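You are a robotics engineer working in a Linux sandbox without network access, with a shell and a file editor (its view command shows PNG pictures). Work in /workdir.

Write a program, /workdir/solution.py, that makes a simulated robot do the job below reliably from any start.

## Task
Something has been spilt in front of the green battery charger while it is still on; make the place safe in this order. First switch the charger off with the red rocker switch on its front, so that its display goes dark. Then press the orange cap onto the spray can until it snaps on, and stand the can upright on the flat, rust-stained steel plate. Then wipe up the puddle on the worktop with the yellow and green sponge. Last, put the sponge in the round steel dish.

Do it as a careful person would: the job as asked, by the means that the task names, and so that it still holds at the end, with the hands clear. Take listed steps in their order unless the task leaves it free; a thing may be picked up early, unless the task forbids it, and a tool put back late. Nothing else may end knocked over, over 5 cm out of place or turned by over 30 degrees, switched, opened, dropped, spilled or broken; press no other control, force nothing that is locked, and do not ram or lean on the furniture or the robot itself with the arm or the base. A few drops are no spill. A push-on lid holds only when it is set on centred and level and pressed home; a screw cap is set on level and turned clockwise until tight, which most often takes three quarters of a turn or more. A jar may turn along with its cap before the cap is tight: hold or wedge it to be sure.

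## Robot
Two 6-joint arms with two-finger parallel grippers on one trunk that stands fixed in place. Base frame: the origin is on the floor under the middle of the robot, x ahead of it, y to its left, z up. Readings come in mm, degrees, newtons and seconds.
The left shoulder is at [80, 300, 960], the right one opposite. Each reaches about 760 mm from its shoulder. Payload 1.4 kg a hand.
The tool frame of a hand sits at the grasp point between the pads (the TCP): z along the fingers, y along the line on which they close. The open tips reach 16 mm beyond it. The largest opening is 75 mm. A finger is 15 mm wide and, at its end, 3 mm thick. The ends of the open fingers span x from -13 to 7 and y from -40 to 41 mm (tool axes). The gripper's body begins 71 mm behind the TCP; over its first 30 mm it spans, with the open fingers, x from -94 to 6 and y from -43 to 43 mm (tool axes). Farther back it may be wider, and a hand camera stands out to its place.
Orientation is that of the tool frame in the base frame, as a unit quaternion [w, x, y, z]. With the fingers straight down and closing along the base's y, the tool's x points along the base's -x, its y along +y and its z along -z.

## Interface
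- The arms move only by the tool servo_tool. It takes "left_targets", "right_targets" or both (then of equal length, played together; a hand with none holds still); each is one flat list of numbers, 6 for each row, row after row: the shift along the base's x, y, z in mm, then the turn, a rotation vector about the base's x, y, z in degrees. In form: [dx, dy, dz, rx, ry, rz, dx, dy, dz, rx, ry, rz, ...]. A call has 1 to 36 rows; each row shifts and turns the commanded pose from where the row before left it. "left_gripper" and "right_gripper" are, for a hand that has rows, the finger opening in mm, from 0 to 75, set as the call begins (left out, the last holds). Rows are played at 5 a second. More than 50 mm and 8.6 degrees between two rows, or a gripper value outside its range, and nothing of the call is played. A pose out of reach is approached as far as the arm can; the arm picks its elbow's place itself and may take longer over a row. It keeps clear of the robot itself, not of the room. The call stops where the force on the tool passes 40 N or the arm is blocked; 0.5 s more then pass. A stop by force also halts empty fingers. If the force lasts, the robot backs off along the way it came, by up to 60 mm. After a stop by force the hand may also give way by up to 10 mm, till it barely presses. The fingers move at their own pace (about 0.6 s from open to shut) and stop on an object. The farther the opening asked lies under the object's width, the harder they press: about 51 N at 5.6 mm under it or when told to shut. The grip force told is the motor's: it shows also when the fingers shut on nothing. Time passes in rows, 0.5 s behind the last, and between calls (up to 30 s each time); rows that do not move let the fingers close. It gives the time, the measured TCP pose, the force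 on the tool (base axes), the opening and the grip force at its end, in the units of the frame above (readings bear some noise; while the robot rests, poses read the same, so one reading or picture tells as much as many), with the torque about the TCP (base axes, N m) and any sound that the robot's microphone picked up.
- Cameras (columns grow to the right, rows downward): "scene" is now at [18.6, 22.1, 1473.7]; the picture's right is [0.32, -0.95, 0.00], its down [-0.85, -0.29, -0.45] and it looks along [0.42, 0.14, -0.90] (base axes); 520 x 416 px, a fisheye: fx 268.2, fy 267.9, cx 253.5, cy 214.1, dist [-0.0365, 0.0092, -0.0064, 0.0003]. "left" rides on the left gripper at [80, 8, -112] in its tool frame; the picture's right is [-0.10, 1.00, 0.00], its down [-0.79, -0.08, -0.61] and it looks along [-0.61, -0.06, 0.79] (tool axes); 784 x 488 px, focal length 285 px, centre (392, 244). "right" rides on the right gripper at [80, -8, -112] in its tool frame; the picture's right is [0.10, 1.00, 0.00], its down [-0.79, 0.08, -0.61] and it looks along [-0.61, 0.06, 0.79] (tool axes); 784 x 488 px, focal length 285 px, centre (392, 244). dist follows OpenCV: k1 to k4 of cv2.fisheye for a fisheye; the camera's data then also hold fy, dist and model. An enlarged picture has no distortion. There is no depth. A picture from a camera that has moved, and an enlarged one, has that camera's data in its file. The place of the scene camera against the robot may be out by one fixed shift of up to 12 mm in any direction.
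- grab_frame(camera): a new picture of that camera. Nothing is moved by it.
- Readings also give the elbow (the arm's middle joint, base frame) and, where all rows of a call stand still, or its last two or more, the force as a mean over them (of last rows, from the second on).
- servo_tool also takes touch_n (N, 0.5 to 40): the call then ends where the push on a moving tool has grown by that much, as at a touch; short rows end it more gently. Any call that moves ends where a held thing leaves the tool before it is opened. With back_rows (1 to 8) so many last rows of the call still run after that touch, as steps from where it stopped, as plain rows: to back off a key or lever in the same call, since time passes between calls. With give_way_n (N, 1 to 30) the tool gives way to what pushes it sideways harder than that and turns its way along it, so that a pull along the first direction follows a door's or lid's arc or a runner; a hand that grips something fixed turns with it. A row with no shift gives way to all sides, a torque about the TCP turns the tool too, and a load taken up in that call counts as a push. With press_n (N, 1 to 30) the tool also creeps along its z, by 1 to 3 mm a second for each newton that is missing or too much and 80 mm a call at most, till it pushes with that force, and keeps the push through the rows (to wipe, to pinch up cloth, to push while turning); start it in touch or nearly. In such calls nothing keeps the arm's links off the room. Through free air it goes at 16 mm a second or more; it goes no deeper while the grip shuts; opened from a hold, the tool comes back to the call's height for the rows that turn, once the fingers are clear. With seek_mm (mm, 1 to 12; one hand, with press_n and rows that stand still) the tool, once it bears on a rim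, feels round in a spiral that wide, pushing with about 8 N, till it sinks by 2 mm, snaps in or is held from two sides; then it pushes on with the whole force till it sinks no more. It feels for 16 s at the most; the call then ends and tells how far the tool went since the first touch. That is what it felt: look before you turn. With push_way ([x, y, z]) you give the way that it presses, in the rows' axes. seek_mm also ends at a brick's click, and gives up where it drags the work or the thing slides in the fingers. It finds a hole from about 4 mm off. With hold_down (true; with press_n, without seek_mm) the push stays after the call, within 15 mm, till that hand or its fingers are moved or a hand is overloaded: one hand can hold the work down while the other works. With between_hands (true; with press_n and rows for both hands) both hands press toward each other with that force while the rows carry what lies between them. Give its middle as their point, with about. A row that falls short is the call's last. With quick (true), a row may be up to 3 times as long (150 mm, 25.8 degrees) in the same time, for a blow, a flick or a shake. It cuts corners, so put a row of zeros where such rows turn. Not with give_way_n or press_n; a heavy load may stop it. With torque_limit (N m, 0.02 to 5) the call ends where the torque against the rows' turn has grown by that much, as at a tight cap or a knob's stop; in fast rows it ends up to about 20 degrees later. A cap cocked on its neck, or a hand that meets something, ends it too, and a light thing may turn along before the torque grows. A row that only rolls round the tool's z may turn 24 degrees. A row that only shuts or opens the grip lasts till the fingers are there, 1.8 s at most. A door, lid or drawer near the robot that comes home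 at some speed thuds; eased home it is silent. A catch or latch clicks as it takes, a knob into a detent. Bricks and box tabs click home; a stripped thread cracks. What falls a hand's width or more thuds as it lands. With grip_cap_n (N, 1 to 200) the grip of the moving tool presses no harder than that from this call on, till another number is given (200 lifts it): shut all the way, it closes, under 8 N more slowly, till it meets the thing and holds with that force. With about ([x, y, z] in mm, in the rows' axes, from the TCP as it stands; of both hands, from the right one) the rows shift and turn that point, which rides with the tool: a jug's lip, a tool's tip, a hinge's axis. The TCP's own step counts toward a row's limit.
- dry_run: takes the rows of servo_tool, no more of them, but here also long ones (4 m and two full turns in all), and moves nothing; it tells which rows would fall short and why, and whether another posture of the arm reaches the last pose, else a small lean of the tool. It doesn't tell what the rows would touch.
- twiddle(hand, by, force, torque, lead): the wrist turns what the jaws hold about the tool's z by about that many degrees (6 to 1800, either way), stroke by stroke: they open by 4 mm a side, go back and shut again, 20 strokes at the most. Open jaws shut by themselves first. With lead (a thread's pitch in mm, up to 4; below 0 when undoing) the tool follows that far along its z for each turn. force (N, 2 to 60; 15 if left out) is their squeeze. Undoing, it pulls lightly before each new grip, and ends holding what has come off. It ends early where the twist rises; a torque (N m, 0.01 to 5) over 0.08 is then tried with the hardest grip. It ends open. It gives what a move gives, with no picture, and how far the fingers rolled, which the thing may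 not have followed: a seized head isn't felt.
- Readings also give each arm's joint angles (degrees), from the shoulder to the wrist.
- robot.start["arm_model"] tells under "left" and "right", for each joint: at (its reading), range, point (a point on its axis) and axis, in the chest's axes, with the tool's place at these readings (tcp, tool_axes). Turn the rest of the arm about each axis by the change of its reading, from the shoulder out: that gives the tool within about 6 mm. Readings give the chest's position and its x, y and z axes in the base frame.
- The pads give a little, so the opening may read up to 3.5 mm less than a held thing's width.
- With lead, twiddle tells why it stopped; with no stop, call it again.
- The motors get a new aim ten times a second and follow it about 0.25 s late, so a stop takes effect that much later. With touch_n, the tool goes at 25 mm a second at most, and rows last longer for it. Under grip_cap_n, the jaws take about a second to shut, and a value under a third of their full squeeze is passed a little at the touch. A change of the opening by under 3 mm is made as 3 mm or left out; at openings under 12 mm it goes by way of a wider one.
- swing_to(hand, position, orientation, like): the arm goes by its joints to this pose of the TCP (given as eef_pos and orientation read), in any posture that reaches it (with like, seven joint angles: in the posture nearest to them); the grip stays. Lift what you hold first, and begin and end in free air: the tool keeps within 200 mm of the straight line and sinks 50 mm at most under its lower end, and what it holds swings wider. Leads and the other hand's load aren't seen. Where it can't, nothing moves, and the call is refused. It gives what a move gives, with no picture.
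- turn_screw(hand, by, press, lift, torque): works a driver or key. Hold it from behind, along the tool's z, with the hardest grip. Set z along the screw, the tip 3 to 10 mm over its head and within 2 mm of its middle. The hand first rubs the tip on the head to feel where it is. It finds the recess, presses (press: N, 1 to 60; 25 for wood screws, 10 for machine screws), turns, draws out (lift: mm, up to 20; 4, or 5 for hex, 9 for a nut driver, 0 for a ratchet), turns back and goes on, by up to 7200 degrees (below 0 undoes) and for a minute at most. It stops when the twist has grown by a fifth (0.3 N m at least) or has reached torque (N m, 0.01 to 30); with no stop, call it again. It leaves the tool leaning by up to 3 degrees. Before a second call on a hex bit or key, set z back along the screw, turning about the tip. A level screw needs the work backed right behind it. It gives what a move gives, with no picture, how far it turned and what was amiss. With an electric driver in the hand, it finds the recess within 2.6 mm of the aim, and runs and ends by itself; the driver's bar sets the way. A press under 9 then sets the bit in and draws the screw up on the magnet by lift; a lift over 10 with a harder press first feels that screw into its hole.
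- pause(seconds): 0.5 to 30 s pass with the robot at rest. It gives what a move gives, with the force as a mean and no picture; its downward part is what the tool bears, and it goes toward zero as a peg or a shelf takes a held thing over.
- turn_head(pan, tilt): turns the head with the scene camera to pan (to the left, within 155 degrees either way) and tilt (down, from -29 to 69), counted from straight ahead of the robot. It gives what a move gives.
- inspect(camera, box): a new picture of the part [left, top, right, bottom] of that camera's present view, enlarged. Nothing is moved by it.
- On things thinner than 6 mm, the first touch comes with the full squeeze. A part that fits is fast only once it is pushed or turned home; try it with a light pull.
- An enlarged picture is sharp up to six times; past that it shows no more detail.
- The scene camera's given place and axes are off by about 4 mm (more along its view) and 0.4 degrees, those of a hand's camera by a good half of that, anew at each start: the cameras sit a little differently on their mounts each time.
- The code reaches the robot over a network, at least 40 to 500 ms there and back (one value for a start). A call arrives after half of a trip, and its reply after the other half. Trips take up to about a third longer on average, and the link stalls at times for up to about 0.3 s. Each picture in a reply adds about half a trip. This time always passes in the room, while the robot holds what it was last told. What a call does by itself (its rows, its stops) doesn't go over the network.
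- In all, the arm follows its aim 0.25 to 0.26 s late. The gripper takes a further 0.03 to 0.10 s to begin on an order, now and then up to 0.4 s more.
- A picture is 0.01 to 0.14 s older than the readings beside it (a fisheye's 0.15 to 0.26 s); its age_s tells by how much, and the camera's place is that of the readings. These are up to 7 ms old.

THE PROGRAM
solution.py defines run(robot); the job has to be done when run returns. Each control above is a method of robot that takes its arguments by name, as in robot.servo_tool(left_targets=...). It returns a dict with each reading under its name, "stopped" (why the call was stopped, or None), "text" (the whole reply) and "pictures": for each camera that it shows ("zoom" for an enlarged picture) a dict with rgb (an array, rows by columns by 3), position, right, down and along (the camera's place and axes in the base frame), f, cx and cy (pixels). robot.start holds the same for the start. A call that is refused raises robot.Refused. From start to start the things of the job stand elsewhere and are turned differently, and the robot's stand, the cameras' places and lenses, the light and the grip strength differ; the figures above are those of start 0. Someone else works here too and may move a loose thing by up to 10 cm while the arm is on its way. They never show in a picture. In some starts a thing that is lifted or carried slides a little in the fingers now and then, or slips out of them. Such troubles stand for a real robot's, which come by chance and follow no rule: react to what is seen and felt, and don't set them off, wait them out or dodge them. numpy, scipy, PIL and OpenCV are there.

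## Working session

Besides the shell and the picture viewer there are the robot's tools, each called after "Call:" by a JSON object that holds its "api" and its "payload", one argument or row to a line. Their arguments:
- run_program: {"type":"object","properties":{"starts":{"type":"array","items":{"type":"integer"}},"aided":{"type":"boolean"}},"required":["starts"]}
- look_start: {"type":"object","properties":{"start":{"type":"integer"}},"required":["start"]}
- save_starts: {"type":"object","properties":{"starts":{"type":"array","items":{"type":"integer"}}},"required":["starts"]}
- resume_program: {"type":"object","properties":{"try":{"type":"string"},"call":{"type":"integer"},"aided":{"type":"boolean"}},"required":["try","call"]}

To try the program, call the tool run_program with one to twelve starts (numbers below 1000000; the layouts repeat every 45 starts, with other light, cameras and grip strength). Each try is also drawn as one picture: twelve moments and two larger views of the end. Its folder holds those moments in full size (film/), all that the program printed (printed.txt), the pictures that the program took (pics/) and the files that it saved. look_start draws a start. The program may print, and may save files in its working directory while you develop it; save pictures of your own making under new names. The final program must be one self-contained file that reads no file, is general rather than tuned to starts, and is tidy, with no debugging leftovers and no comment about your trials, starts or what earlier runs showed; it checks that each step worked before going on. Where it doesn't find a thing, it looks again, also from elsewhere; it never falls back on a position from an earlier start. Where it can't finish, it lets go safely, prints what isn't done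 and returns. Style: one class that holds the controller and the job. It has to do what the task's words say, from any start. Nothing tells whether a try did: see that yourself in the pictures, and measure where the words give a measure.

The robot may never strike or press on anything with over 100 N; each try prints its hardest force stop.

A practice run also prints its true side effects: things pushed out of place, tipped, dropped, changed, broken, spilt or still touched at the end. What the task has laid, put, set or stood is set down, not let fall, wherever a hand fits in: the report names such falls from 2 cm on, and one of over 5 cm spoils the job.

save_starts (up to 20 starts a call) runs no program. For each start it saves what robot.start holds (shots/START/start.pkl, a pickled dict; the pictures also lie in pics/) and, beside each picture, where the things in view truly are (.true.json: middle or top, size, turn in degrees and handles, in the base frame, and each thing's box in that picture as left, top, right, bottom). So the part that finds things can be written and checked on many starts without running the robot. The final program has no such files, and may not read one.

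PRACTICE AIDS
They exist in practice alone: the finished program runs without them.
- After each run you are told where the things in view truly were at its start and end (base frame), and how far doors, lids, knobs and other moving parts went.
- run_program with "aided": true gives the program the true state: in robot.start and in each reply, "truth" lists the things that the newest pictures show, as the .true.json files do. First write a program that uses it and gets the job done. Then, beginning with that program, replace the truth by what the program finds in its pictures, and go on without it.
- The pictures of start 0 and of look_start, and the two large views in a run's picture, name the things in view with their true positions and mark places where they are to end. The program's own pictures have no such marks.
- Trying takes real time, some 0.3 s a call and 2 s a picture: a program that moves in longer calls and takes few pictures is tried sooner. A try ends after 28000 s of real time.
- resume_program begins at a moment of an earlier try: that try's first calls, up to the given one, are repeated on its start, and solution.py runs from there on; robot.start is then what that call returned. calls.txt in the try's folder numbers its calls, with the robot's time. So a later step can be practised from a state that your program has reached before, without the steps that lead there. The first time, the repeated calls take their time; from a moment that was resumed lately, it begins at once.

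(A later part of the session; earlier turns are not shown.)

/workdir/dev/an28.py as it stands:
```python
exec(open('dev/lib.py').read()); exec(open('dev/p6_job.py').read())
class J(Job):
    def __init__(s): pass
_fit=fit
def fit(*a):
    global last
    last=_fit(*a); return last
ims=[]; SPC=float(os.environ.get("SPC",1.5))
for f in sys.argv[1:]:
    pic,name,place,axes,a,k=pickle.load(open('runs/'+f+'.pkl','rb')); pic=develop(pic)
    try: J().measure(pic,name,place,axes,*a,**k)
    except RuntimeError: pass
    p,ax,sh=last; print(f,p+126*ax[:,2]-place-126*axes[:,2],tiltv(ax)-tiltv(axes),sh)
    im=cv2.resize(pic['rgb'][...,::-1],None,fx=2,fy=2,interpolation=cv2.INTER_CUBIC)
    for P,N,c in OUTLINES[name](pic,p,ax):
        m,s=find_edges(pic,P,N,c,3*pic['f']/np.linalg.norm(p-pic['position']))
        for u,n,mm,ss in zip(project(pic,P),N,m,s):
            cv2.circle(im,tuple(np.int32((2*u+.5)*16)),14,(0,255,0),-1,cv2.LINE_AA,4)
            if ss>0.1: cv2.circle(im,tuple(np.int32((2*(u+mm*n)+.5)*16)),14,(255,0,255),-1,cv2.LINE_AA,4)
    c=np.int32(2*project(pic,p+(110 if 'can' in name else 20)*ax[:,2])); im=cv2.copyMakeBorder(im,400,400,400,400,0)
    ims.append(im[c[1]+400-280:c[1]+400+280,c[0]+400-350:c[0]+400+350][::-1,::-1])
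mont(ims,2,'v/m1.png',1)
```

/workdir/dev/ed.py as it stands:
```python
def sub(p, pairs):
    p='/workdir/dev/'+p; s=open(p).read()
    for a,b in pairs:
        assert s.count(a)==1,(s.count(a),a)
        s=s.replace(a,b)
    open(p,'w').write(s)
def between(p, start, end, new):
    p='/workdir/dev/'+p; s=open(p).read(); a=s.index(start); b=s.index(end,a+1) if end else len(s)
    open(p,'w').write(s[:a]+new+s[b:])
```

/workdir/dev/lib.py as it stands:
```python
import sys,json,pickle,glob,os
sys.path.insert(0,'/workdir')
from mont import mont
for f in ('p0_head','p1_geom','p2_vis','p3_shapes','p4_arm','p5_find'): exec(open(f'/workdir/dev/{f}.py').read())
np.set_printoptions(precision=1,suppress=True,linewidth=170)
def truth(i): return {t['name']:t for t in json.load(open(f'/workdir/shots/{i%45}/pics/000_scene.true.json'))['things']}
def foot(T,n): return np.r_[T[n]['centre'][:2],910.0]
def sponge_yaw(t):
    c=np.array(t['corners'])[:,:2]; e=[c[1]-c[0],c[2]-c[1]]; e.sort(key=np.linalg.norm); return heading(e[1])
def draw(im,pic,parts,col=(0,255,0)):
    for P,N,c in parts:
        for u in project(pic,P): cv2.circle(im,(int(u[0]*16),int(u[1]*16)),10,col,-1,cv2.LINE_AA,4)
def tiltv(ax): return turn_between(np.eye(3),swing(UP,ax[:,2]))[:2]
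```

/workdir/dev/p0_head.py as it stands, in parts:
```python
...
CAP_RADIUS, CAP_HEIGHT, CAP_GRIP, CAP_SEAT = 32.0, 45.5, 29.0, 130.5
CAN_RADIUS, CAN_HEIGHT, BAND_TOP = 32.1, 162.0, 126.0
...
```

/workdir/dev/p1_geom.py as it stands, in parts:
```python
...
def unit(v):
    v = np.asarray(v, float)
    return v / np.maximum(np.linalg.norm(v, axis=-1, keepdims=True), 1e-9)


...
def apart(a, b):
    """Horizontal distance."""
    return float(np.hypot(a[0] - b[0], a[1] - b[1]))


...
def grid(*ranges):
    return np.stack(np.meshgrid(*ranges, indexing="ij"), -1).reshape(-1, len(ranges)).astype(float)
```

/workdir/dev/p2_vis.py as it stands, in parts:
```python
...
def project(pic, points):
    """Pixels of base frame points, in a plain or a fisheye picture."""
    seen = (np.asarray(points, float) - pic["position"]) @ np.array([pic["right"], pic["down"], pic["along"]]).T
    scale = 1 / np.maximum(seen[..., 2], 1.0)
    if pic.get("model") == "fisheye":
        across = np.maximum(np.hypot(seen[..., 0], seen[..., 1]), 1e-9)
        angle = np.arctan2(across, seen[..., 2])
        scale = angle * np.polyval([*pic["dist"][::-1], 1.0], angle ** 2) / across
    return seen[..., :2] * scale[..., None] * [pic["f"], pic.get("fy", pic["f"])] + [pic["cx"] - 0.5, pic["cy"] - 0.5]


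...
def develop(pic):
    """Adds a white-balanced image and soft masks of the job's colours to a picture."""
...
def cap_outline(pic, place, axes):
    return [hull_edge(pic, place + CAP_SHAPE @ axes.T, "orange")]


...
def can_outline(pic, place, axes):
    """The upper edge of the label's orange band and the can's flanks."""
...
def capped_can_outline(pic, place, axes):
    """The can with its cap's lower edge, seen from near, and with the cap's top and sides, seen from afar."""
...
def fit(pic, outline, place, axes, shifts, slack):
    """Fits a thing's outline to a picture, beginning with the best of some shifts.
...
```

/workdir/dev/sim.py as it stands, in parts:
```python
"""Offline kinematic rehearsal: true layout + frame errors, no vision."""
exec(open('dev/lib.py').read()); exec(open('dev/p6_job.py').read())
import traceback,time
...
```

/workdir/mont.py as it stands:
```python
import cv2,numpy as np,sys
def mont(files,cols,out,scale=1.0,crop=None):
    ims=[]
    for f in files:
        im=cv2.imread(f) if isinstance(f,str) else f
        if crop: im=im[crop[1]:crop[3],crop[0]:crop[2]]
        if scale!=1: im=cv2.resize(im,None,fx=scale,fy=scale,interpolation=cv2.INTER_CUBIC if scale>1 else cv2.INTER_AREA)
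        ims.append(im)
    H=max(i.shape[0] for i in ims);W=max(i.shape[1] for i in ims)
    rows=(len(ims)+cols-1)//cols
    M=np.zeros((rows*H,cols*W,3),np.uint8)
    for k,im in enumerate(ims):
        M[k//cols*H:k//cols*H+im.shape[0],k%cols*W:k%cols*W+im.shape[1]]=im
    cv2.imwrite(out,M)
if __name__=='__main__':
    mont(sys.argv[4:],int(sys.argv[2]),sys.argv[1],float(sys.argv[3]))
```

```bash
cd /workdir; sed -n '/STEP stand_can/,/STEP wipe/p' runs/033_start37/log.txt | cut -c1-200
```

```text
STEP stand_can
SURVEY sc35 454.0 sponge [564. -166.7] 0; charger [739.3 248.1] -1; capped can [574.9 259.4] -0; plate [545.7 369.7] 5; dish [642. -346.] 0;
t212 take_can/grip n5 [0. 0. 0.] > [240.7 515.8 1116.3] op75 g0
t216 take_can/travel n13 [239.4 -253.3 -86.7] > [473.9 263.9 1027.8] op75 g0 SETTLE x1 w9 miss [ 1.4 4.2 -3.8 0.4 0.7 -0.2] bias [-0.5 -1.1 6. ]
fit36_cappedcan take_can/sight d [9.9 -0.9 -3.8] rot [-0.2 0.6 -0.7] share 0.86 shift [-13.6 12.4 -13.2] skew [-3.7 4.4 -0. ]
t219 stand_can/take_can n7 [56.7 -2.1 -4.6] > [523. 261.9 1029.6] op75 g0
t221 stand_can/take_can n5 [-1.1 2. -6.4] > [522.3 263.5 1024.] op75 g0 SETTLE x2 w3 miss [ 0.8 0.4 0.  0.1 -0.3 -0.1] bias [-0.4 0.6 1. ]
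fit37_cappedcan take_can/sight d [-4.2 2.6 0.] rot [0. 0. 0.1] share 0.64 shift [ -9.4  9.8 -13.3] skew [-3.7 4.4 -0. ]
t224 stand_can/take_can n7 [47.5 -1.8 -0.3] > [574.1 259.8 1025.3] op75 g0 SETTLE x1 w2.2 miss [ 0.8 -0.5 -1.3 0.2 -0.2 -0.1] bias [-0.4 0.6 1. ]
t226 take_up/grip n5 [0. 0. 0.] > [574.2 260.6 1025.] op66 g50
t227 stand_can/take_can n2 [5.1 0.8 17.2] > [574.8 261.3 1026.3] op66 g50
t229 stand_can/take_can n6 [-2.1 -0.1 33.4] > [572.7 260.7 1054.3] op63 g50 SETTLE x1 w5 miss [ 1.5 -0.1 -2.3 -0. -0.3 0.1] bias [-0.4 0.6 1. ]
RECHECK sc38 plate (array([0.1, -0.]), np.float64(0.68))
fit39_cappedcan stand_can/carry_can d [-1. -0.5 -27.4] rot [0.6 0. 0.3] share 0.88
t232 stand_can/carry_can n4 [-1.3 1.5 23.3] > [568.9 262.2 1075.7] op63 g50
t234 stand_can/carry_can n2 [6.2 -0.7 4.4] > [574.1 261.6 1075.7] op63 g49 SETTLE x2 w5 miss [-1.5 0.2 3.7 -0.1 -1.  0.2] bias [3. 0.3 4.3]
fit40_cappedcan stand_can/carry_can d [0.2 0.1 -0.4] rot [0.4 0.1 0.] share 0.90
t236 stand_can/carry_can n4 [-11.4 28.5 0.3] > [566.6 290.2 1071.1] op63 g50
t237 stand_can/carry_can n2 [-1.8 0.2 8.] > [566. 290.6 1075.7] op63 g50 SETTLE x2 w5 miss [-1.1 -0.6 4.  0.1 -0.8 -0. ] bias [ 1.5 0.1 12.1]
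fit41_cappedcan stand_can/carry_can d [-0. -0. 0.1] rot [0.3 0.1 0.2] share 0.91
t239 stand_can/carry_can n4 [-7.4 28.5 -0.3] > [558. 317.3 1076.9] op63 g50 SETTLE x1 w5 miss [-0.5 1.1 2.8 -0.2 -0.5 -0.1] bias [ 1.5 0.1 12.1]
fit42_cappedcan stand_can/carry_can d [0.7 -0.6 -0.1] rot [0.1 0.2 0.3] share 0.93
t241 stand_can/carry_can n4 [-7.1 26.6 -0.] > [550.5 344.4 1076.9] op63 g50 SETTLE x1 w5 miss [-0.1 0.9 2.8 0.1 -0.4 -0.2] bias [ 1.5 0.1 12.1]
fit43_cappedcan stand_can/carry_can d [-0.3 0.4 -0.2] rot [0. 0.2 0.3] share 0.93
t244 stand_can/carry_can n4 [-5.7 26.7 0.2] > [546.9 370.4 1077.1] op63 g50 SETTLE x1 w5 miss [-2.1 1.3 2.8 0.2 -0.2 -0.2] bias [ 1.5 0.1 12.1]
fit44_cappedcan stand_can/carry_can d [0.1 -0.2 -0.2] rot [0. 0.2 0.3] share 0.93
RECHECK sc45 plate (array([3.6, 3.2]), np.float64(0.61))
fit46_cappedcan stand_can/carry_can d [0.2 0.1 0.] rot [0. 0.2 0.2] share 0.93
t247 stand_can/set_down n5 [-0.4 0.3 -4.8] > [543.4 371.1 1072.9] op63 g50 SETTLE x1 w3.5 miss [ 1.  0.7 2.1 0.2 -0.5 -0.2] bias [ 1.5 0.1 12.1]
t254 set_down/press n26 [-5.4 -1.3 -28.8] > [543.8 370.9 1067.4] op63 g50
t256 release/grip n5 [0. 0. 0.] > [544.1 370.7 1067.4] op75 g0
t258 set_down/release n8 [-96. -11.2 0.8] > [451.1 358.7 1075.7] op75 g0
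t261 park/travel n10 [-208.2 158. 48.5] > [240.3 519.5 1123.1] op75 g0
t262 park/travel n2 [0.5 1.7 -17.1] > [240.3 518.8 1111.1] op75 g0 SETTLE x2 w9 miss [-0.3 1.2 -1.1 -0.1 0.2 -0.2] bias [1.2 0.5 0.3]
SURVEY sc49 454.0 sponge [564.1 -166.7] 0; charger [739.3 247.3] 0; capped can [539.5 362.5] -0; plate [547.8 372.5] 6; dish [642. -346.] 0;
STEP wipe
```

```bash
cd /workdir; for s in 033_start35 032_start35 033_start36; do echo $s; sed -n '/STEP stand_can/,/STEP wipe/p' runs/$s/log.txt | cut -c1-170 | grep -v "^t.*carry_can" | tail -22; done
```

```text
033_start35
t111 stand_can/take_can n6 [-0.8 -0. 27.1] > [645.3 271.7 1043.5] op65 g58
t113 stand_can/take_can n3 [0.8 -1.9 13.2] > [647.8 271.2 1046.3] op65 g58
t114 stand_can/take_can n3 [-0.5 -1.1 5.9] > [648.1 270.3 1046.6] op65 g58
t115 stand_can/take_can n3 [-0.8 0.2 5.6] > [648.2 270.6 1049.5] op65 g58 SETTLE x4 w5 miss [-0.8 -0.1 3.2 -0.1 -0.3 0.1] bias [ 4.  0.3 20. ]
RECHECK sc29 plate (array([-1.9, -1.1]), np.float64(0.57))
fit30_cappedcan stand_can/carry_can d [2.3 2.1 0.6] rot [-0. -0. 0.2] share 0.80
fit31_cappedcan stand_can/carry_can d [-0.5 -0. -0.1] rot [-0.1 -0. 0.2] share 0.78
fit32_cappedcan stand_can/carry_can d [0.6 -0.2 0.1] rot [-0. -0.1 0.2] share 0.78
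fit33_cappedcan stand_can/carry_can d [-0.8 -0.4 0.2] rot [-0. -0.1 0.3] share 0.74
fit34_cappedcan stand_can/carry_can d [0.7 0.4 -0.1] rot [0.1 -0. 0.2] share 0.67
fit35_cappedcan stand_can/carry_can d [-0.3 0. -0.1] rot [-0.1 0. 0.1] share 0.67
RECHECK sc36 plate (array([0.3, 4.4]), np.float64(0.58))
fit37_cappedcan stand_can/carry_can d [17.3 -1.2 2.8] rot [0. 0.1 -0.4] share 0.63
fit38_cappedcan stand_can/carry_can d [0.6 0.1 -0.4] rot [0.1 0.1 -0.4] share 0.59
t127 stand_can/set_down n4 [-0.5 -0. -4.7] > [586.5 399.6 1046.4] op65 g58 SETTLE x1 w3.5 miss [ 1.6 0.3 -1.8 0.5 0.3 -0.3] bias [ 4.  0.3 20. ]
t133 set_down/press n26 [-6.2 -1.3 -26.1] > [584. 399.9 1039.4] op65 g58
t135 release/grip n5 [0. 0. 0.] > [586.7 400.1 1044.] op75 g0
t137 set_down/release n8 [-92.9 -19.3 6.9] > [495.6 381.9 1059.7] op75 g0
t140 park/travel n11 [-253.9 135.7 68.7] > [242.6 519.3 1127.4] op75 g0
t141 park/travel n2 [-1.1 1.8 -19.3] > [241.6 519.2 1114.4] op75 g0 SETTLE x2 w9 miss [-1.6 0.8 -4.4 -0.4 0.5 0.1] bias [1.7 0.9 4.3]
SURVEY sc41 500.0 sponge [534.5 -128.1] 98; charger [779.2 277.] 0; capped can [598.4 404.2] -0; plate [606.3 401.2] -0; dish [577.5 -281.5] 0;
STEP wipe
032_start35
fit28_cappedcan take_can/sight d [-3.7 2.5 -0.1] rot [0.1 0. -0.1] share 0.74 shift [-18.6 -16.5 -4.2] skew [-1. 1. 0.]
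t117 stand_can/take_can n7 [48.1 2.7 -0.4] > [646.6 272.9 1026.6] op75 g0
t119 stand_can/take_can n5 [0.1 -1.8 -2.4] > [645.4 271.7 1023.5] op75 g0 SETTLE x2 w2.2 miss [ 1.4 -0.2 0.5 0.1 -0.2 0.2] bias [ 2.6 -1.8 -1.5]
t120 take_up/grip n5 [0. 0. 0.] > [645.6 270.9 1023.9] op65 g58
t122 stand_can/take_can n2 [4.5 -0.1 18.] > [645.7 270. 1024.5] op65 g58
t123 stand_can/take_can n6 [-0.7 0.2 27.] > [640.3 271.1 1040.4] op65 g58
t124 stand_can/take_can n3 [6.8 -0.7 13.] > [646.7 270.9 1048.2] op65 g58 SETTLE x2 w5 miss [-1.1 0.  2.7 0. -0.4 0. ] bias [ 7.3 -1.9 8. ]
RECHECK sc29 plate (array([-2.3, -1.7]), np.float64(0.56))
fit30_cappedcan stand_can/carry_can d [1. 2. 0.9] rot [-0.3 0.1 0.2] share 0.63
fit31_cappedcan stand_can/carry_can d [0.2 0.4 -0.2] rot [-0.1 -0. 0.2] share 0.67
fit32_cappedcan stand_can/carry_can d [-0.1 -0.3 0.1] rot [0. -0. 0.1] share 0.62
fit33_cappedcan stand_can/carry_can d [0.7 -0.2 0.5] rot [-0.1 -0.1 0.] share 0.61
fit34_cappedcan stand_can/carry_can d [0.1 0.1 -0.1] rot [-0. -0. 0.] share 0.62
fit35_cappedcan stand_can/carry_can d [-0. 0.1 -0.2] rot [-0. 0. -0.] share 0.62
t136 stand_can/set_down n4 [0.1 -0.1 -4.8] > [604.5 398.4 1046.4] op65 g58 SETTLE x1 w3.5 miss [-0.3 0.1 -1.5 0.1 0.1 0. ] bias [ 6.1 -1.7 17.6]
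t141 set_down/press n26 [-4.3 -1.1 -26.7] > [603.7 398.8 1037.3] op65 g58
t143 release/grip n5 [0. 0. 0.] > [606.3 399.5 1042.4] op75 g0
t145 set_down/release n8 [-91.1 -20.2 5.4] > [516.5 379.7 1055.6] op75 g0
t149 park/travel n12 [-273.8 138. 70.1] > [243.2 519. 1125.9] op75 g0
t150 park/travel n2 [-2.1 2.4 -18.] > [240.4 520.2 1114.7] op75 g0 SETTLE x2 w9 miss [-0.4 -0.2 -4.7 -0.2 0.7 -0.1] bias [ 3.2 -0.8 3.2]
SURVEY sc38 500.0 sponge [534.5 -128.] 98; charger [779.2 277.2] 0; capped can [620.6 405.6] -0; plate [606.7 401.7] -0; dish [579. -281.5] 0;
STEP wipe
033_start36
t109 stand_can/take_can n2 [4.8 0.4 15.9] > [535.1 255.8 1027.2] op65 g51
t111 stand_can/take_can n6 [-1. 0.1 28.6] > [534.4 256.7 1048.2] op64 g51
t112 stand_can/take_can n2 [0.5 -1.8 6.7] > [533.9 256.4 1050.3] op64 g51 SETTLE x2 w5 miss [ 1.6 -0.9 2.9 -0.1 -0.8 0.1] bias [2.9 0.8 6. ]
RECHECK sc29 plate (array([0.1, 0.2]), np.float64(0.66))
fit30_cappedcan stand_can/carry_can d [-3.5 -1. -20.2] rot [-0.2 0.2 0.9] share 0.93
fit31_cappedcan stand_can/carry_can d [-18.1 5.1 -33.8] rot [0.2 0. 0.7] share 0.65
fit32_cappedcan stand_can/carry_can d [6.7 0.1 -5.9] rot [-0.2 0.2 0.6] share 0.75
fit33_cappedcan stand_can/carry_can d [0. -0.2 -0.1] rot [-0.2 0.2 0.3] share 0.73
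fit34_cappedcan stand_can/carry_can d [0.5 -0. -0.2] rot [-0.1 0.1 0.1] share 0.74
fit35_cappedcan stand_can/carry_can d [0.4 0.3 -0.4] rot [0. 0.1 0.3] share 0.74
fit36_cappedcan stand_can/carry_can d [0.9 0.1 -0.4] rot [-0.1 0.1 0.4] share 0.73
fit37_cappedcan stand_can/carry_can d [0.3 -0.1 -0.3] rot [-0. 0.1 0.4] share 0.73
RECHECK sc38 plate (array([6.8, 6.4]), np.float64(0.46))
fit39_cappedcan stand_can/carry_can d [-0.3 -0.1 0.1] rot [0. 0.1 0.4] share 0.72
t132 stand_can/set_down n4 [0.4 1. -5.1] > [529.5 360.9 1106.9] op59 g50 SETTLE x1 w3.5 miss [-0.2 0.1 2.1 0.4 -0.5 -0.2] bias [ 3.2 -0.1 10.1]
t138 set_down/press n26 [-3.7 -0.6 -28.2] > [529.4 361.2 1098.2] op59 g50
t139 release/grip n5 [0. 0. 0.] > [529.5 361. 1098.4] op75 g0
t141 set_down/release n8 [-96.2 -14.5 -2.2] > [437.2 347.6 1107.9] op75 g0
t144 park/travel n10 [-192.9 171.5 15.7] > [240.5 519.3 1120.5] op75 g0
t145 park/travel n2 [0.4 1.7 -14.2] > [241.1 520.1 1111.2] op75 g0 SETTLE x2 w9 miss [-1.1 -0.1 -1.2 0.1 -0. -0. ] bias [2.8 0.6 0.7]
SURVEY sc42 408.0 sponge [458.7 -216.3] 157; charger [693.2 236.7] -2; capped can [511.5 351.9] -0; plate [517.6 364.7] 1; dish [604.5 -280.] 0;
STEP wipe
```

```bash
cd /workdir; python3 dev/an28.py 033_start35/fit35_cappedcan 033_start35/fit37_cappedcan 033_start36/fit30_cappedcan 033_start36/fit31_cappedcan 033_start36/fit32_cappedcan 033_start37/fit44_cappedcan; grep "carry_can" runs/033_start36/log.txt | cut -c1-170 | head -12
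```

```text
033_start35/fit35_cappedcan [-0.3  0.  -0.1] [-0.1  0. ] 0.6666666666666666
033_start35/fit37_cappedcan [17.3 -1.2  2.8] [0.  0.1] 0.6333333333333333
033_start36/fit30_cappedcan [ -3.5  -1.  -20.2] [-0.2  0.2] 0.9333333333333333
033_start36/fit31_cappedcan [-18.1   5.1 -33.8] [0.2 0. ] 0.6538461538461539
033_start36/fit32_cappedcan [ 6.7  0.1 -5.9] [-0.2  0.2] 0.7452830188679245
033_start37/fit44_cappedcan [ 0.1 -0.2 -0.2] [0.  0.2] 0.9333333333333333
fit30_cappedcan stand_can/carry_can d [-3.5 -1. -20.2] rot [-0.2 0.2 0.9] share 0.93
t115 stand_can/carry_can n3 [-6.6 1.7 23.1] > [532.3 256.9 1083.9] op62 g51
t116 stand_can/carry_can n2 [-1.6 -0.7 -21.9] > [532.2 256.3 1082.9] op62 g51
t117 stand_can/carry_can n2 [-1.1 -0.1 -9.9] > [532.1 257.8 1082.5] op62 g50
t118 stand_can/carry_can n2 [-1.4 -1.9 -8.3] > [532.2 256.1 1081.9] op62 g49 SETTLE x4 w5 miss [-1.6 0.5 -8.4 0.  1.5 -0. ] bias [ -2.8  0.1 -20. ]
fit31_cappedcan stand_can/carry_can d [-18.1 5.1 -33.8] rot [0.2 0. 0.7] share 0.65
t119 stand_can/carry_can n4 [6.2 1.5 40.1] > [533.1 258.2 1085.2] op59 g51
t120 stand_can/carry_can n3 [0.6 -1.5 25.7] > [533.4 255.8 1095.] op59 g51
t122 stand_can/carry_can n3 [4.4 2.1 15.1] > [536.9 256.8 1104.2] op59 g50 SETTLE x3 w5 miss [-0.3 0.1 2.6 -0.2 -0.8 -0.3] bias [ 3.2 -0.1 10.1]
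fit32_cappedcan stand_can/carry_can d [6.7 0.1 -5.9] rot [-0.2 0.2 0.6] share 0.75
t123 stand_can/carry_can n2 [-3.4 -0.7 5.1] > [536.8 256.8 1113.2] op59 g51 SETTLE x1 w5 miss [-2.9 -0.2 -0.5 -0.2 0.2 -0.1] bias [ 3.2 -0.1 10.1]
fit33_cappedcan stand_can/carry_can d [0. -0.2 -0.1] rot [-0.2 0.2 0.3] share 0.73
```

View /workdir/v/m1.png

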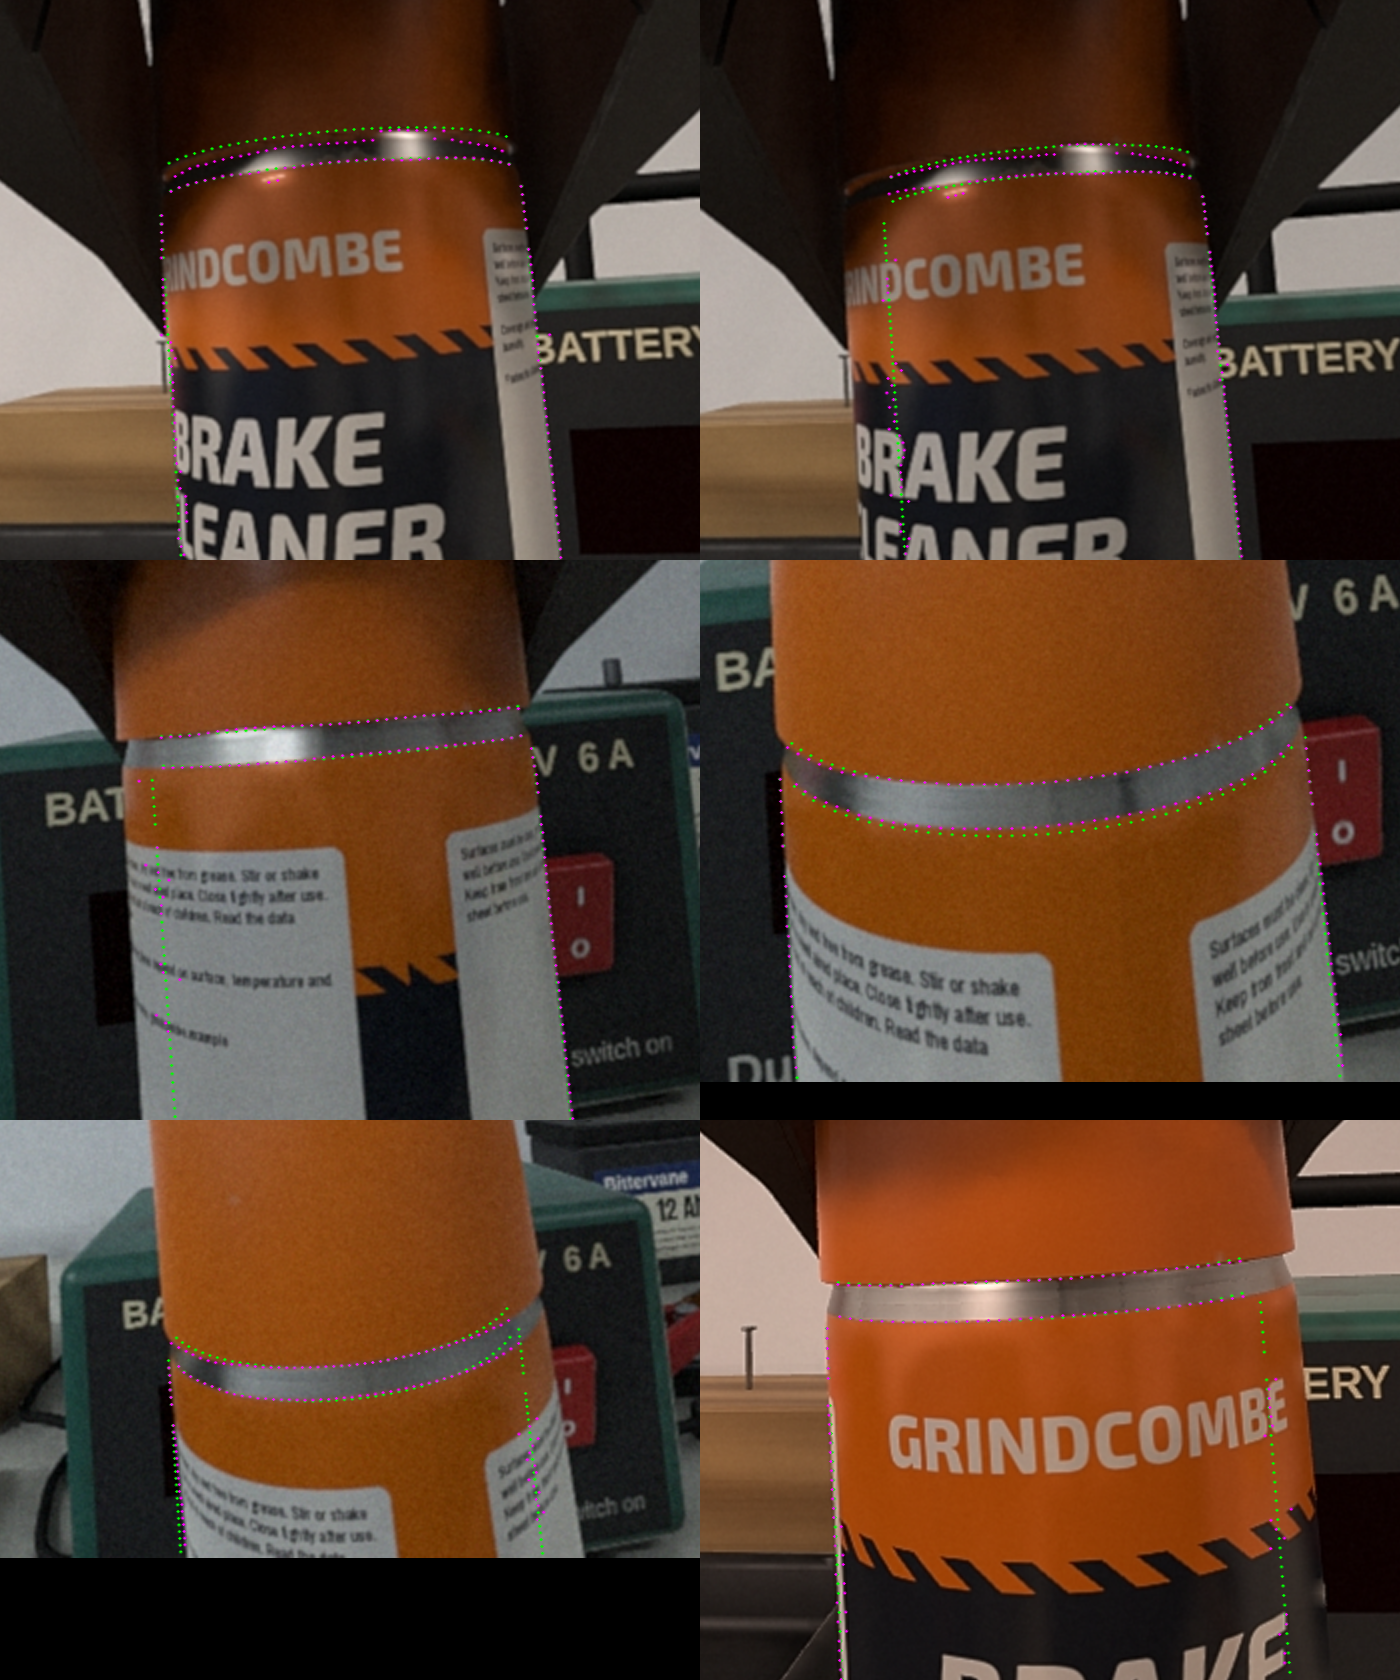

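```bash
cd /workdir; cat > dev/an32.py <<'EOF'
exec(open('dev/lib.py').read())
import re
S=eval(os.environ.get('S','(0.5,0.5,20,0.2,0.2,1)'))
for d in sorted(glob.glob('runs/03[123]_start*')):
    L=open(d+'/log.txt').read().split('\n'); out=[]; off=np.zeros(3); 
    for l in L:
        if l.startswith('STEP') or 'take_up' in l: off=np.zeros(3)
        m=re.match(r'(fit\d+_cappedcan) \S*carry_can d \[([^\]]*)\]',l)
        if not m: continue
        pic,name,place,axes,a,k=pickle.load(open(f'{d}/{m[1]}.pkl','rb')); pic=develop(pic)
        p0=place+off
        p,ax,sh=fit(pic,capped_can_outline,p0,axes,np.outer(np.arange(-70,11,1.5),axes[:,2]),S)
        dd=p+126*ax[:,2]-p0-126*axes[:,2]
        off=off+dd-np.array([float(x) for x in m[2].split()])
        out.append(f'{dd[0]:.0f},{dd[1]:.0f},{dd[2]:.0f}/{sh:.1f}'.replace('-0','0').replace('0,0,0/','/'))
    print(d[5:].replace('start',''),*out,'|',off.round(0))
EOF
python3 dev/an32.py
```

```text
031_12 | [0. 0. 0.]
031_17 | [0. 0. 0.]
031_23 | [0. 0. 0.]
031_27 | [0. 0. 0.]
031_3 | [0. 0. 0.]
031_33 | [0. 0. 0.]
031_35 | [0. 0. 0.]
031_41 | [0. 0. 0.]
031_43 | [0. 0. 0.]
031_51 | [0. 0. 0.]
031_56 | [0. 0. 0.]
031_63 | [0. 0. 0.]
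032_24 /0.8 /0.9 /0.8 /0.8 /0.8 /0.8 0,0,-1/0.8 | [0. 0. 0.]
032_26 0,-1,0/0.8 /0.8 /0.9 /0.8 /0.8 0,1,0/0.8 | [0. 0. 0.]
032_29 0,0,1/0.6 /0.6 0,-1,0/0.6 /0.6 /0.6 /0.6 /0.6 | [0. 0. 0.]
032_31 0,0,1/0.8 /0.8 0,-1,0/0.7 0,-1,0/0.7 /0.8 /0.8 /0.7 | [0. 0. 0.]
032_33 0,0,2/0.8 /0.8 /0.7 0,-1,0/0.7 /0.8 /0.7 | [0. 0. 0.]
032_34 0,0,1/0.8 0,-1,0/0.8 0,1,0/0.8 0,-1,0/0.8 0,0,1/0.7 0,0,-1/0.7 | [0. 0. 0.]
032_35 0,1,1/0.5 0,1,0/0.6 /0.6 /0.6 /0.6 0,1,0/0.6 | [0. 0. 0.]
032_40 0,-1,0/0.7 /0.8 /0.8 /0.7 /0.8 /0.8 | [0. 0. 0.]
032_43 /0.8 0,0,1/0.8 /0.9 /0.8 /0.8 /0.8 | [0. 0. 0.]
032_51 0,1,0/0.8 0,1,0/0.7 /0.8 /0.8 0,1,-3/0.8 /0.8 /0.8 | [0. 0. 0.]
032_56 | [0. 0. 0.]
032_63 1,0,1/0.8 /0.8 /0.8 0,0,-1/0.8 0,0,1/0.8 /0.8 0,1,1/0.8 | [0. 0. 0.]
033_31 0,0,1/0.8 /0.8 /0.8 /0.8 /0.8 /0.8 /0.8 /0.8 | [0. 0. 0.]
033_35 /0.6 0,1,0/0.7 0,1,0/0.7 0,-1,0/0.7 /0.6 /0.7 /0.6 /0.6 | [0. 0. 0.]
033_36 0,0,-20/0.9 1,0,-43/0.6 0,1,-4/0.4 /0.4 0,1,0/0.4 0,1,0/0.4 0,1,0/0.5 0,1,0/0.5 0,1,0/0.5 | [0. 0. 0.]
033_37 0,0,-27/0.8 /0.9 /0.9 0,-1,0/0.9 /0.9 /0.9 /0.9 | [0. 0. 0.]
033_38 0,2,0/0.8 /0.8 /0.8 /0.8 /0.8 /0.8 /0.8 | [0. 0. 0.]
033_42 /0.7 /0.7 /0.7 /0.7 /0.7 /0.7 /0.8 | [0. 0. 0.]
033_44 0,1,1/0.8 /0.8 /0.7 /0.7 /0.8 /0.7 /0.8 | [0. 0. 0.]
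033_45 0,1,0/0.8 0,0,1/0.9 /0.8 /0.9 /0.8 /0.8 /0.8 | [0. 0. 0.]
033_46 /0.8 /0.8 /0.8 /0.8 /0.8 /0.8 /0.8 | [0. 0. 0.]
033_47 0,1,0/0.7 /0.8 /0.8 0,1,0/0.8 0,-1,0/0.8 /0.8 /0.8 /0.8 | [0. 0. 0.]
033_53 /0.8 /0.8 /0.8 /0.8 /0.8 /0.8 /0.8 | [0. 0. 0.]
033_56 0,1,-25/0.9 0,1,0/0.9 /0.9 /0.9 /0.9 /0.9 0,0,1/0.9 /0.9 | [0. 0. 0.]
```

```bash
cd /workdir; grep -n "carry_can\|take_can" runs/033_start56/log.txt | cut -c1-150 | sed -n 5,14p; cat > dev/an33.py <<'EOF'
exec(open('dev/lib.py').read())
ims=[]
for f in sys.argv[1:]:
    pic,name,place,axes,a,k=pickle.load(open('runs/'+f+'.pkl','rb')); pic=develop(pic)
    p,ax,sh=fit(pic,capped_can_outline,place,axes,np.outer(np.arange(-70,11,1.5),axes[:,2]),(0.05,0.05,20,0.01,0.01,1))
    im=pic['rgb'][...,::-1].copy(); draw(im,pic,capped_can_outline(pic,p,ax)); print(f,p-place,sh)
    ims.append(im[::-1,::-1])
mont(ims,2,'v/m1.png',0.9)
EOF
python3 dev/an33.py 033_start37/fit39_cappedcan 033_start38/fit30_cappedcan 033_start36/fit30_cappedcan $(ls runs/033_start56/fit*cappedcan.pkl | sed -n 3p | sed -e 's/runs.//' -e 's/.pkl//')
```

```text
66:fit28_cappedcan take_can/sight d [-0.9 -1. 0.1] rot [0. 0. 0.2] share 0.80 shift [ 2.7  3.3 -13.4] skew [ 0.4 3.5 -0.1]
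67:t126 stand_can/take_can n7 [49.5 -14.2 -0.3] > [498.9 202.8 1027.2] op75 g0
68:t128 stand_can/take_can n5 [1. 3.1 -3.5] > [500.3 205.3 1024.3] op75 g0 SETTLE x2 w2.2 miss [ 0.1 -0. -0.3 0.2 0.2 0.1] bias [ 0.3 0.9 -0.3]
70:t131 stand_can/take_can n2 [5.6 -1.1 14.4] > [501.3 205.4 1025.6] op65 g51
71:t133 stand_can/take_can n6 [-2.5 0.1 28.2] > [501.4 206. 1050.4] op63 g51 SETTLE x1 w5 miss [-0.6 -0.5 1.3 0.1 0.1 -0.1] bias [ 0.3 0.9 -0.3]
73:fit30_cappedcan stand_can/carry_can d [-8.9 1.3 -24.1] rot [-0.2 0.2 0.6] share 0.93
74:t136 stand_can/carry_can n4 [-0.6 0.6 24.6] > [498.6 207.4 1068.] op63 g51
75:t137 stand_can/carry_can n2 [2.2 -1.4 8.3] > [500.8 206.8 1075.7] op63 g50 SETTLE x2 w5 miss [ 0.2 -0.8 0.2 -0.2 -0.5 0. ] bias [ 2.5 -0.4 6.8]
76:fit31_cappedcan stand_can/carry_can d [2.2 -1.3 -0.2] rot [-0.2 0.2 0.9] share 0.93
77:t139 stand_can/carry_can n4 [17.9 26.5 -0.5] > [516.4 232. 1076.3] op63 g50 SETTLE x1 w5 miss [-1. -2.1 -0.2 -0.1 -0.3 -0.3] bias [ 2.5 -0.4 6.8]
033_start37/fit39_cappedcan [ -0.   -0.1 -27.3] 0.8
033_start38/fit30_cappedcan [-0.   0.   0.2] 0.7
033_start36/fit30_cappedcan [ -0.4   0.1 -20.3] 0.8666666666666667
033_start56/fit30_cappedcan [  0.    0.  -24.8] 0.8444444444444444
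```

View /workdir/v/m1.png

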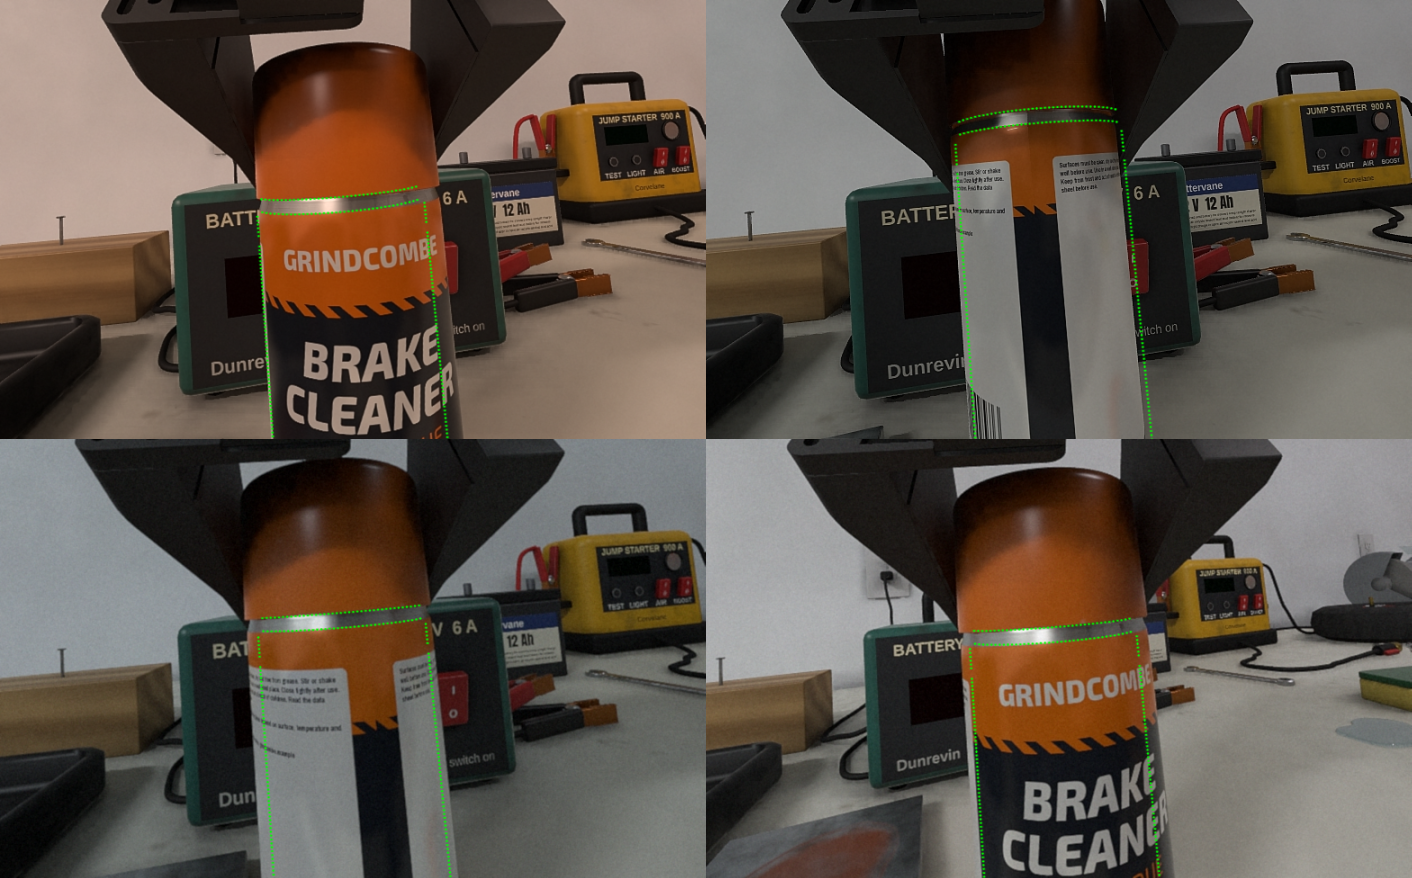

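```bash
cd /workdir; python3 - <<'EOF'
exec(open('dev/ed.py').read())
between('p2_vis.py','def capped_can_outline','def best_shift','''def capped_can_outline(pic, place, axes):
    """The can with its cap's flanks and, as far as they show from that distance, the cap's lower edge and top."""
    (points, normals, colour), *parts = can_outline(pic, place, axes)
    distance = apart(pic["position"], place)
    if distance < 330:
        parts += [(points, normals, colour), (points + (CAP_SEAT - BAND_TOP) * axes[:, 2], -normals, colour)]
    points, normals, colour = cap_outline(pic, place + CAP_SEAT * axes[:, 2], axes)[0]
    height = (points - place) @ axes[:, 2] - CAP_SEAT
    shown = (height > 2) & ((height < 22) | (distance > 218))
    return parts + [(points[shown], normals[shown], colour)]


''')
EOF
cat > dev/an32.py <<'EOF'
exec(open('dev/lib.py').read())
import re
S=eval(os.environ.get('S','(6,6,20,0.2,0.2,1)'))
ims=[]
for d in sorted(glob.glob('runs/0[23][0-9]_start*')):
    if not os.path.exists(d+'/log.txt'): continue
    L=open(d+'/log.txt').read().split('\n'); out=[]; off=np.zeros(3); 
    for l in L:
        if l.startswith('STEP') or 'take_up' in l: off=np.zeros(3)
        m=re.match(r'(fit\d+_cappedcan) \S*carry_can d \[([^\]]*)\]',l)
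        if not m: continue
        pic,name,place,axes,a,k=pickle.load(open(f'{d}/{m[1]}.pkl','rb')); pic=develop(pic)
        p0=place+off
        back=unit((pic['position']-p0)*[1,1,0])
        p,ax,sh=fit(pic,capped_can_outline,p0,axes,grid(np.arange(-60,11,1.5),np.arange(-6,25,3))@np.array([axes[:,2],back]),S)
        dd=p+126*ax[:,2]-p0-126*axes[:,2]
        if abs(dd[2])>4:
            im=pic['rgb'][...,::-1].copy(); draw(im,pic,capped_can_outline(pic,p,ax)); ims.append(im[::-1,::-1])
        off=off+dd*(abs(dd[2])>4)-np.array([float(x) for x in m[2].split()])
        out.append(f'{dd[0]:.0f},{dd[1]:.0f},{dd[2]:.0f}/{sh:.1f}'.replace('-0','0').replace('0,0,0/','/'))
    if out: print(d[5:].replace('start',''),*out,'|',off.round(0))
mont(ims,3,'v/m1.png',0.65)
EOF
python3 dev/an32.py
```

```text
032_24 /0.6 /0.7 5,-2,1/0.7 1,-1,1/0.7 0,-1,0/0.7 0,-1,1/0.7 0,-1,0/0.7 | [0. 0. 0.]
032_26 4,-2,1/0.7 9,0,1/0.6 6,-1,1/0.7 8,0,1/0.6 7,0,2/0.7 6,1,1/0.7 | [0. 0. 0.]
032_29 5,-2,1/0.6 6,-1,1/0.7 5,-2,2/0.6 6,-1,1/0.7 5,-1,1/0.7 5,-1,1/0.5 11,1,2/0.6 | [0. 0. 0.]
032_31 4,0,1/0.7 7,0,2/0.7 7,0,1/0.6 4,0,1/0.7 4,0,1/0.6 4,0,1/0.7 4,0,1/0.7 | [0. 0. 0.]
032_33 6,1,3/0.7 5,1,3/0.6 5,0,2/0.6 5,1,2/0.6 4,2,2/0.7 3,2,2/0.6 | [0. 0. 0.]
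032_34 1,0,1/0.6 8,0,1/0.6 2,1,0/0.6 11,2,1/0.7 9,2,3/0.6 10,2,1/0.6 | [0. 0. 0.]
032_35 7,1,2/0.6 11,0,2/0.5 9,1,2/0.5 6,1,2/0.5 5,2,2/0.6 13,1,3/0.5 | [0. 0. 0.]
032_40 9,0,2/0.7 1,0,0/0.6 6,1,1/0.7 8,2,2/0.6 8,2,2/0.7 8,2,2/0.7 | [0. 0. 0.]
032_43 -1,0,0/0.7 -1,0,0/0.6 -1,0,0/0.6 -1,0,0/0.6 -2,0,1/0.6 6,2,1/0.7 | [0. 0. 0.]
032_51 9,-4,1/0.6 8,-2,1/0.5 7,-2,1/0.6 6,-1,1/0.6 11,-2,-1/0.6 10,-1,-2/0.6 10,-1,-2/0.6 | [0. 0. 0.]
032_63 6,-3,2/0.6 1,0,1/0.6 1,0,1/0.6 10,-3,1/0.6 1,0,1/0.6 1,0,1/0.6 1,1,1/0.6 | [0. 0. 0.]
033_31 4,0,1/0.6 4,0,1/0.7 4,0,1/0.7 3,1,1/0.7 5,1,1/0.7 3,1,1/0.7 3,1,1/0.7 2,1,1/0.7 | [0. 0. 0.]
033_35 10,0,2/0.6 9,0,2/0.6 8,1,2/0.7 2,2,1/0.6 6,2,1/0.6 12,1,2/0.4 15,1,3/0.4 7,2,1/0.5 | [0. 0. 0.]
033_36 -13,3,-19/0.9 -9,1,-35/0.7 -1,0,-2/0.5 -1,0,-2/0.6 4,0,-5/0.7 /0.6 -1,0,0/0.6 -1,-1,0/0.6 -2,-1,0/0.6 | [0. 0. 0.]
033_37 -1,0,-27/0.8 1,0,0/0.8 1,0,-1/0.8 2,0,-1/0.7 1,1,-1/0.8 1,1,-1/0.8 0,0,-1/0.8 | [0. 0. 0.]
033_38 12,-2,2/0.7 11,-2,1/0.6 9,0,1/0.7 8,0,1/0.7 9,1,1/0.6 11,1,1/0.6 10,1,1/0.6 | [0. 0. 0.]
033_42 11,0,1/0.7 1,0,0/0.6 8,0,1/0.7 1,-1,0/0.6 1,-1,1/0.6 9,2,1/0.6 1,0,0/0.6 | [0. 0. 0.]
033_44 6,-1,1/0.6 7,-1,1/0.6 6,-1,1/0.6 -1,1,1/0.6 5,0,1/0.6 -1,1,0/0.6 4,0,1/0.6 | [0. 0. 0.]
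033_45 1,0,0/0.6 6,1,1/0.7 6,1,1/0.7 1,0,0/0.7 1,0,0/0.6 1,0,0/0.7 1,0,0/0.7 | [0. 0. 0.]
033_46 -6,2,-1/0.7 5,0,1/0.7 -5,1,0/0.6 2,-1,1/0.6 3,0,1/0.6 5,0,1/0.6 5,3,1/0.7 | [0. 0. 0.]
033_47 1,1,1/0.6 1,1,0/0.6 1,1,1/0.6 1,1,0/0.6 /0.6 0,0,1/0.6 1,0,1/0.6 1,0,1/0.6 | [0. 0. 0.]
033_53 1,0,0/0.6 1,0,1/0.7 1,0,1/0.6 1,0,1/0.6 1,0,1/0.7 1,0,0/0.6 2,0,1/0.6 | [0. 0. 0.]
033_56 -14,4,-24/0.8 /0.8 -1,0,0/0.7 8,0,-1/0.8 -2,-2,0/0.7 8,0,-1/0.8 8,0,0/0.8 8,1,0/0.8 | [0. 0. 0.]
```

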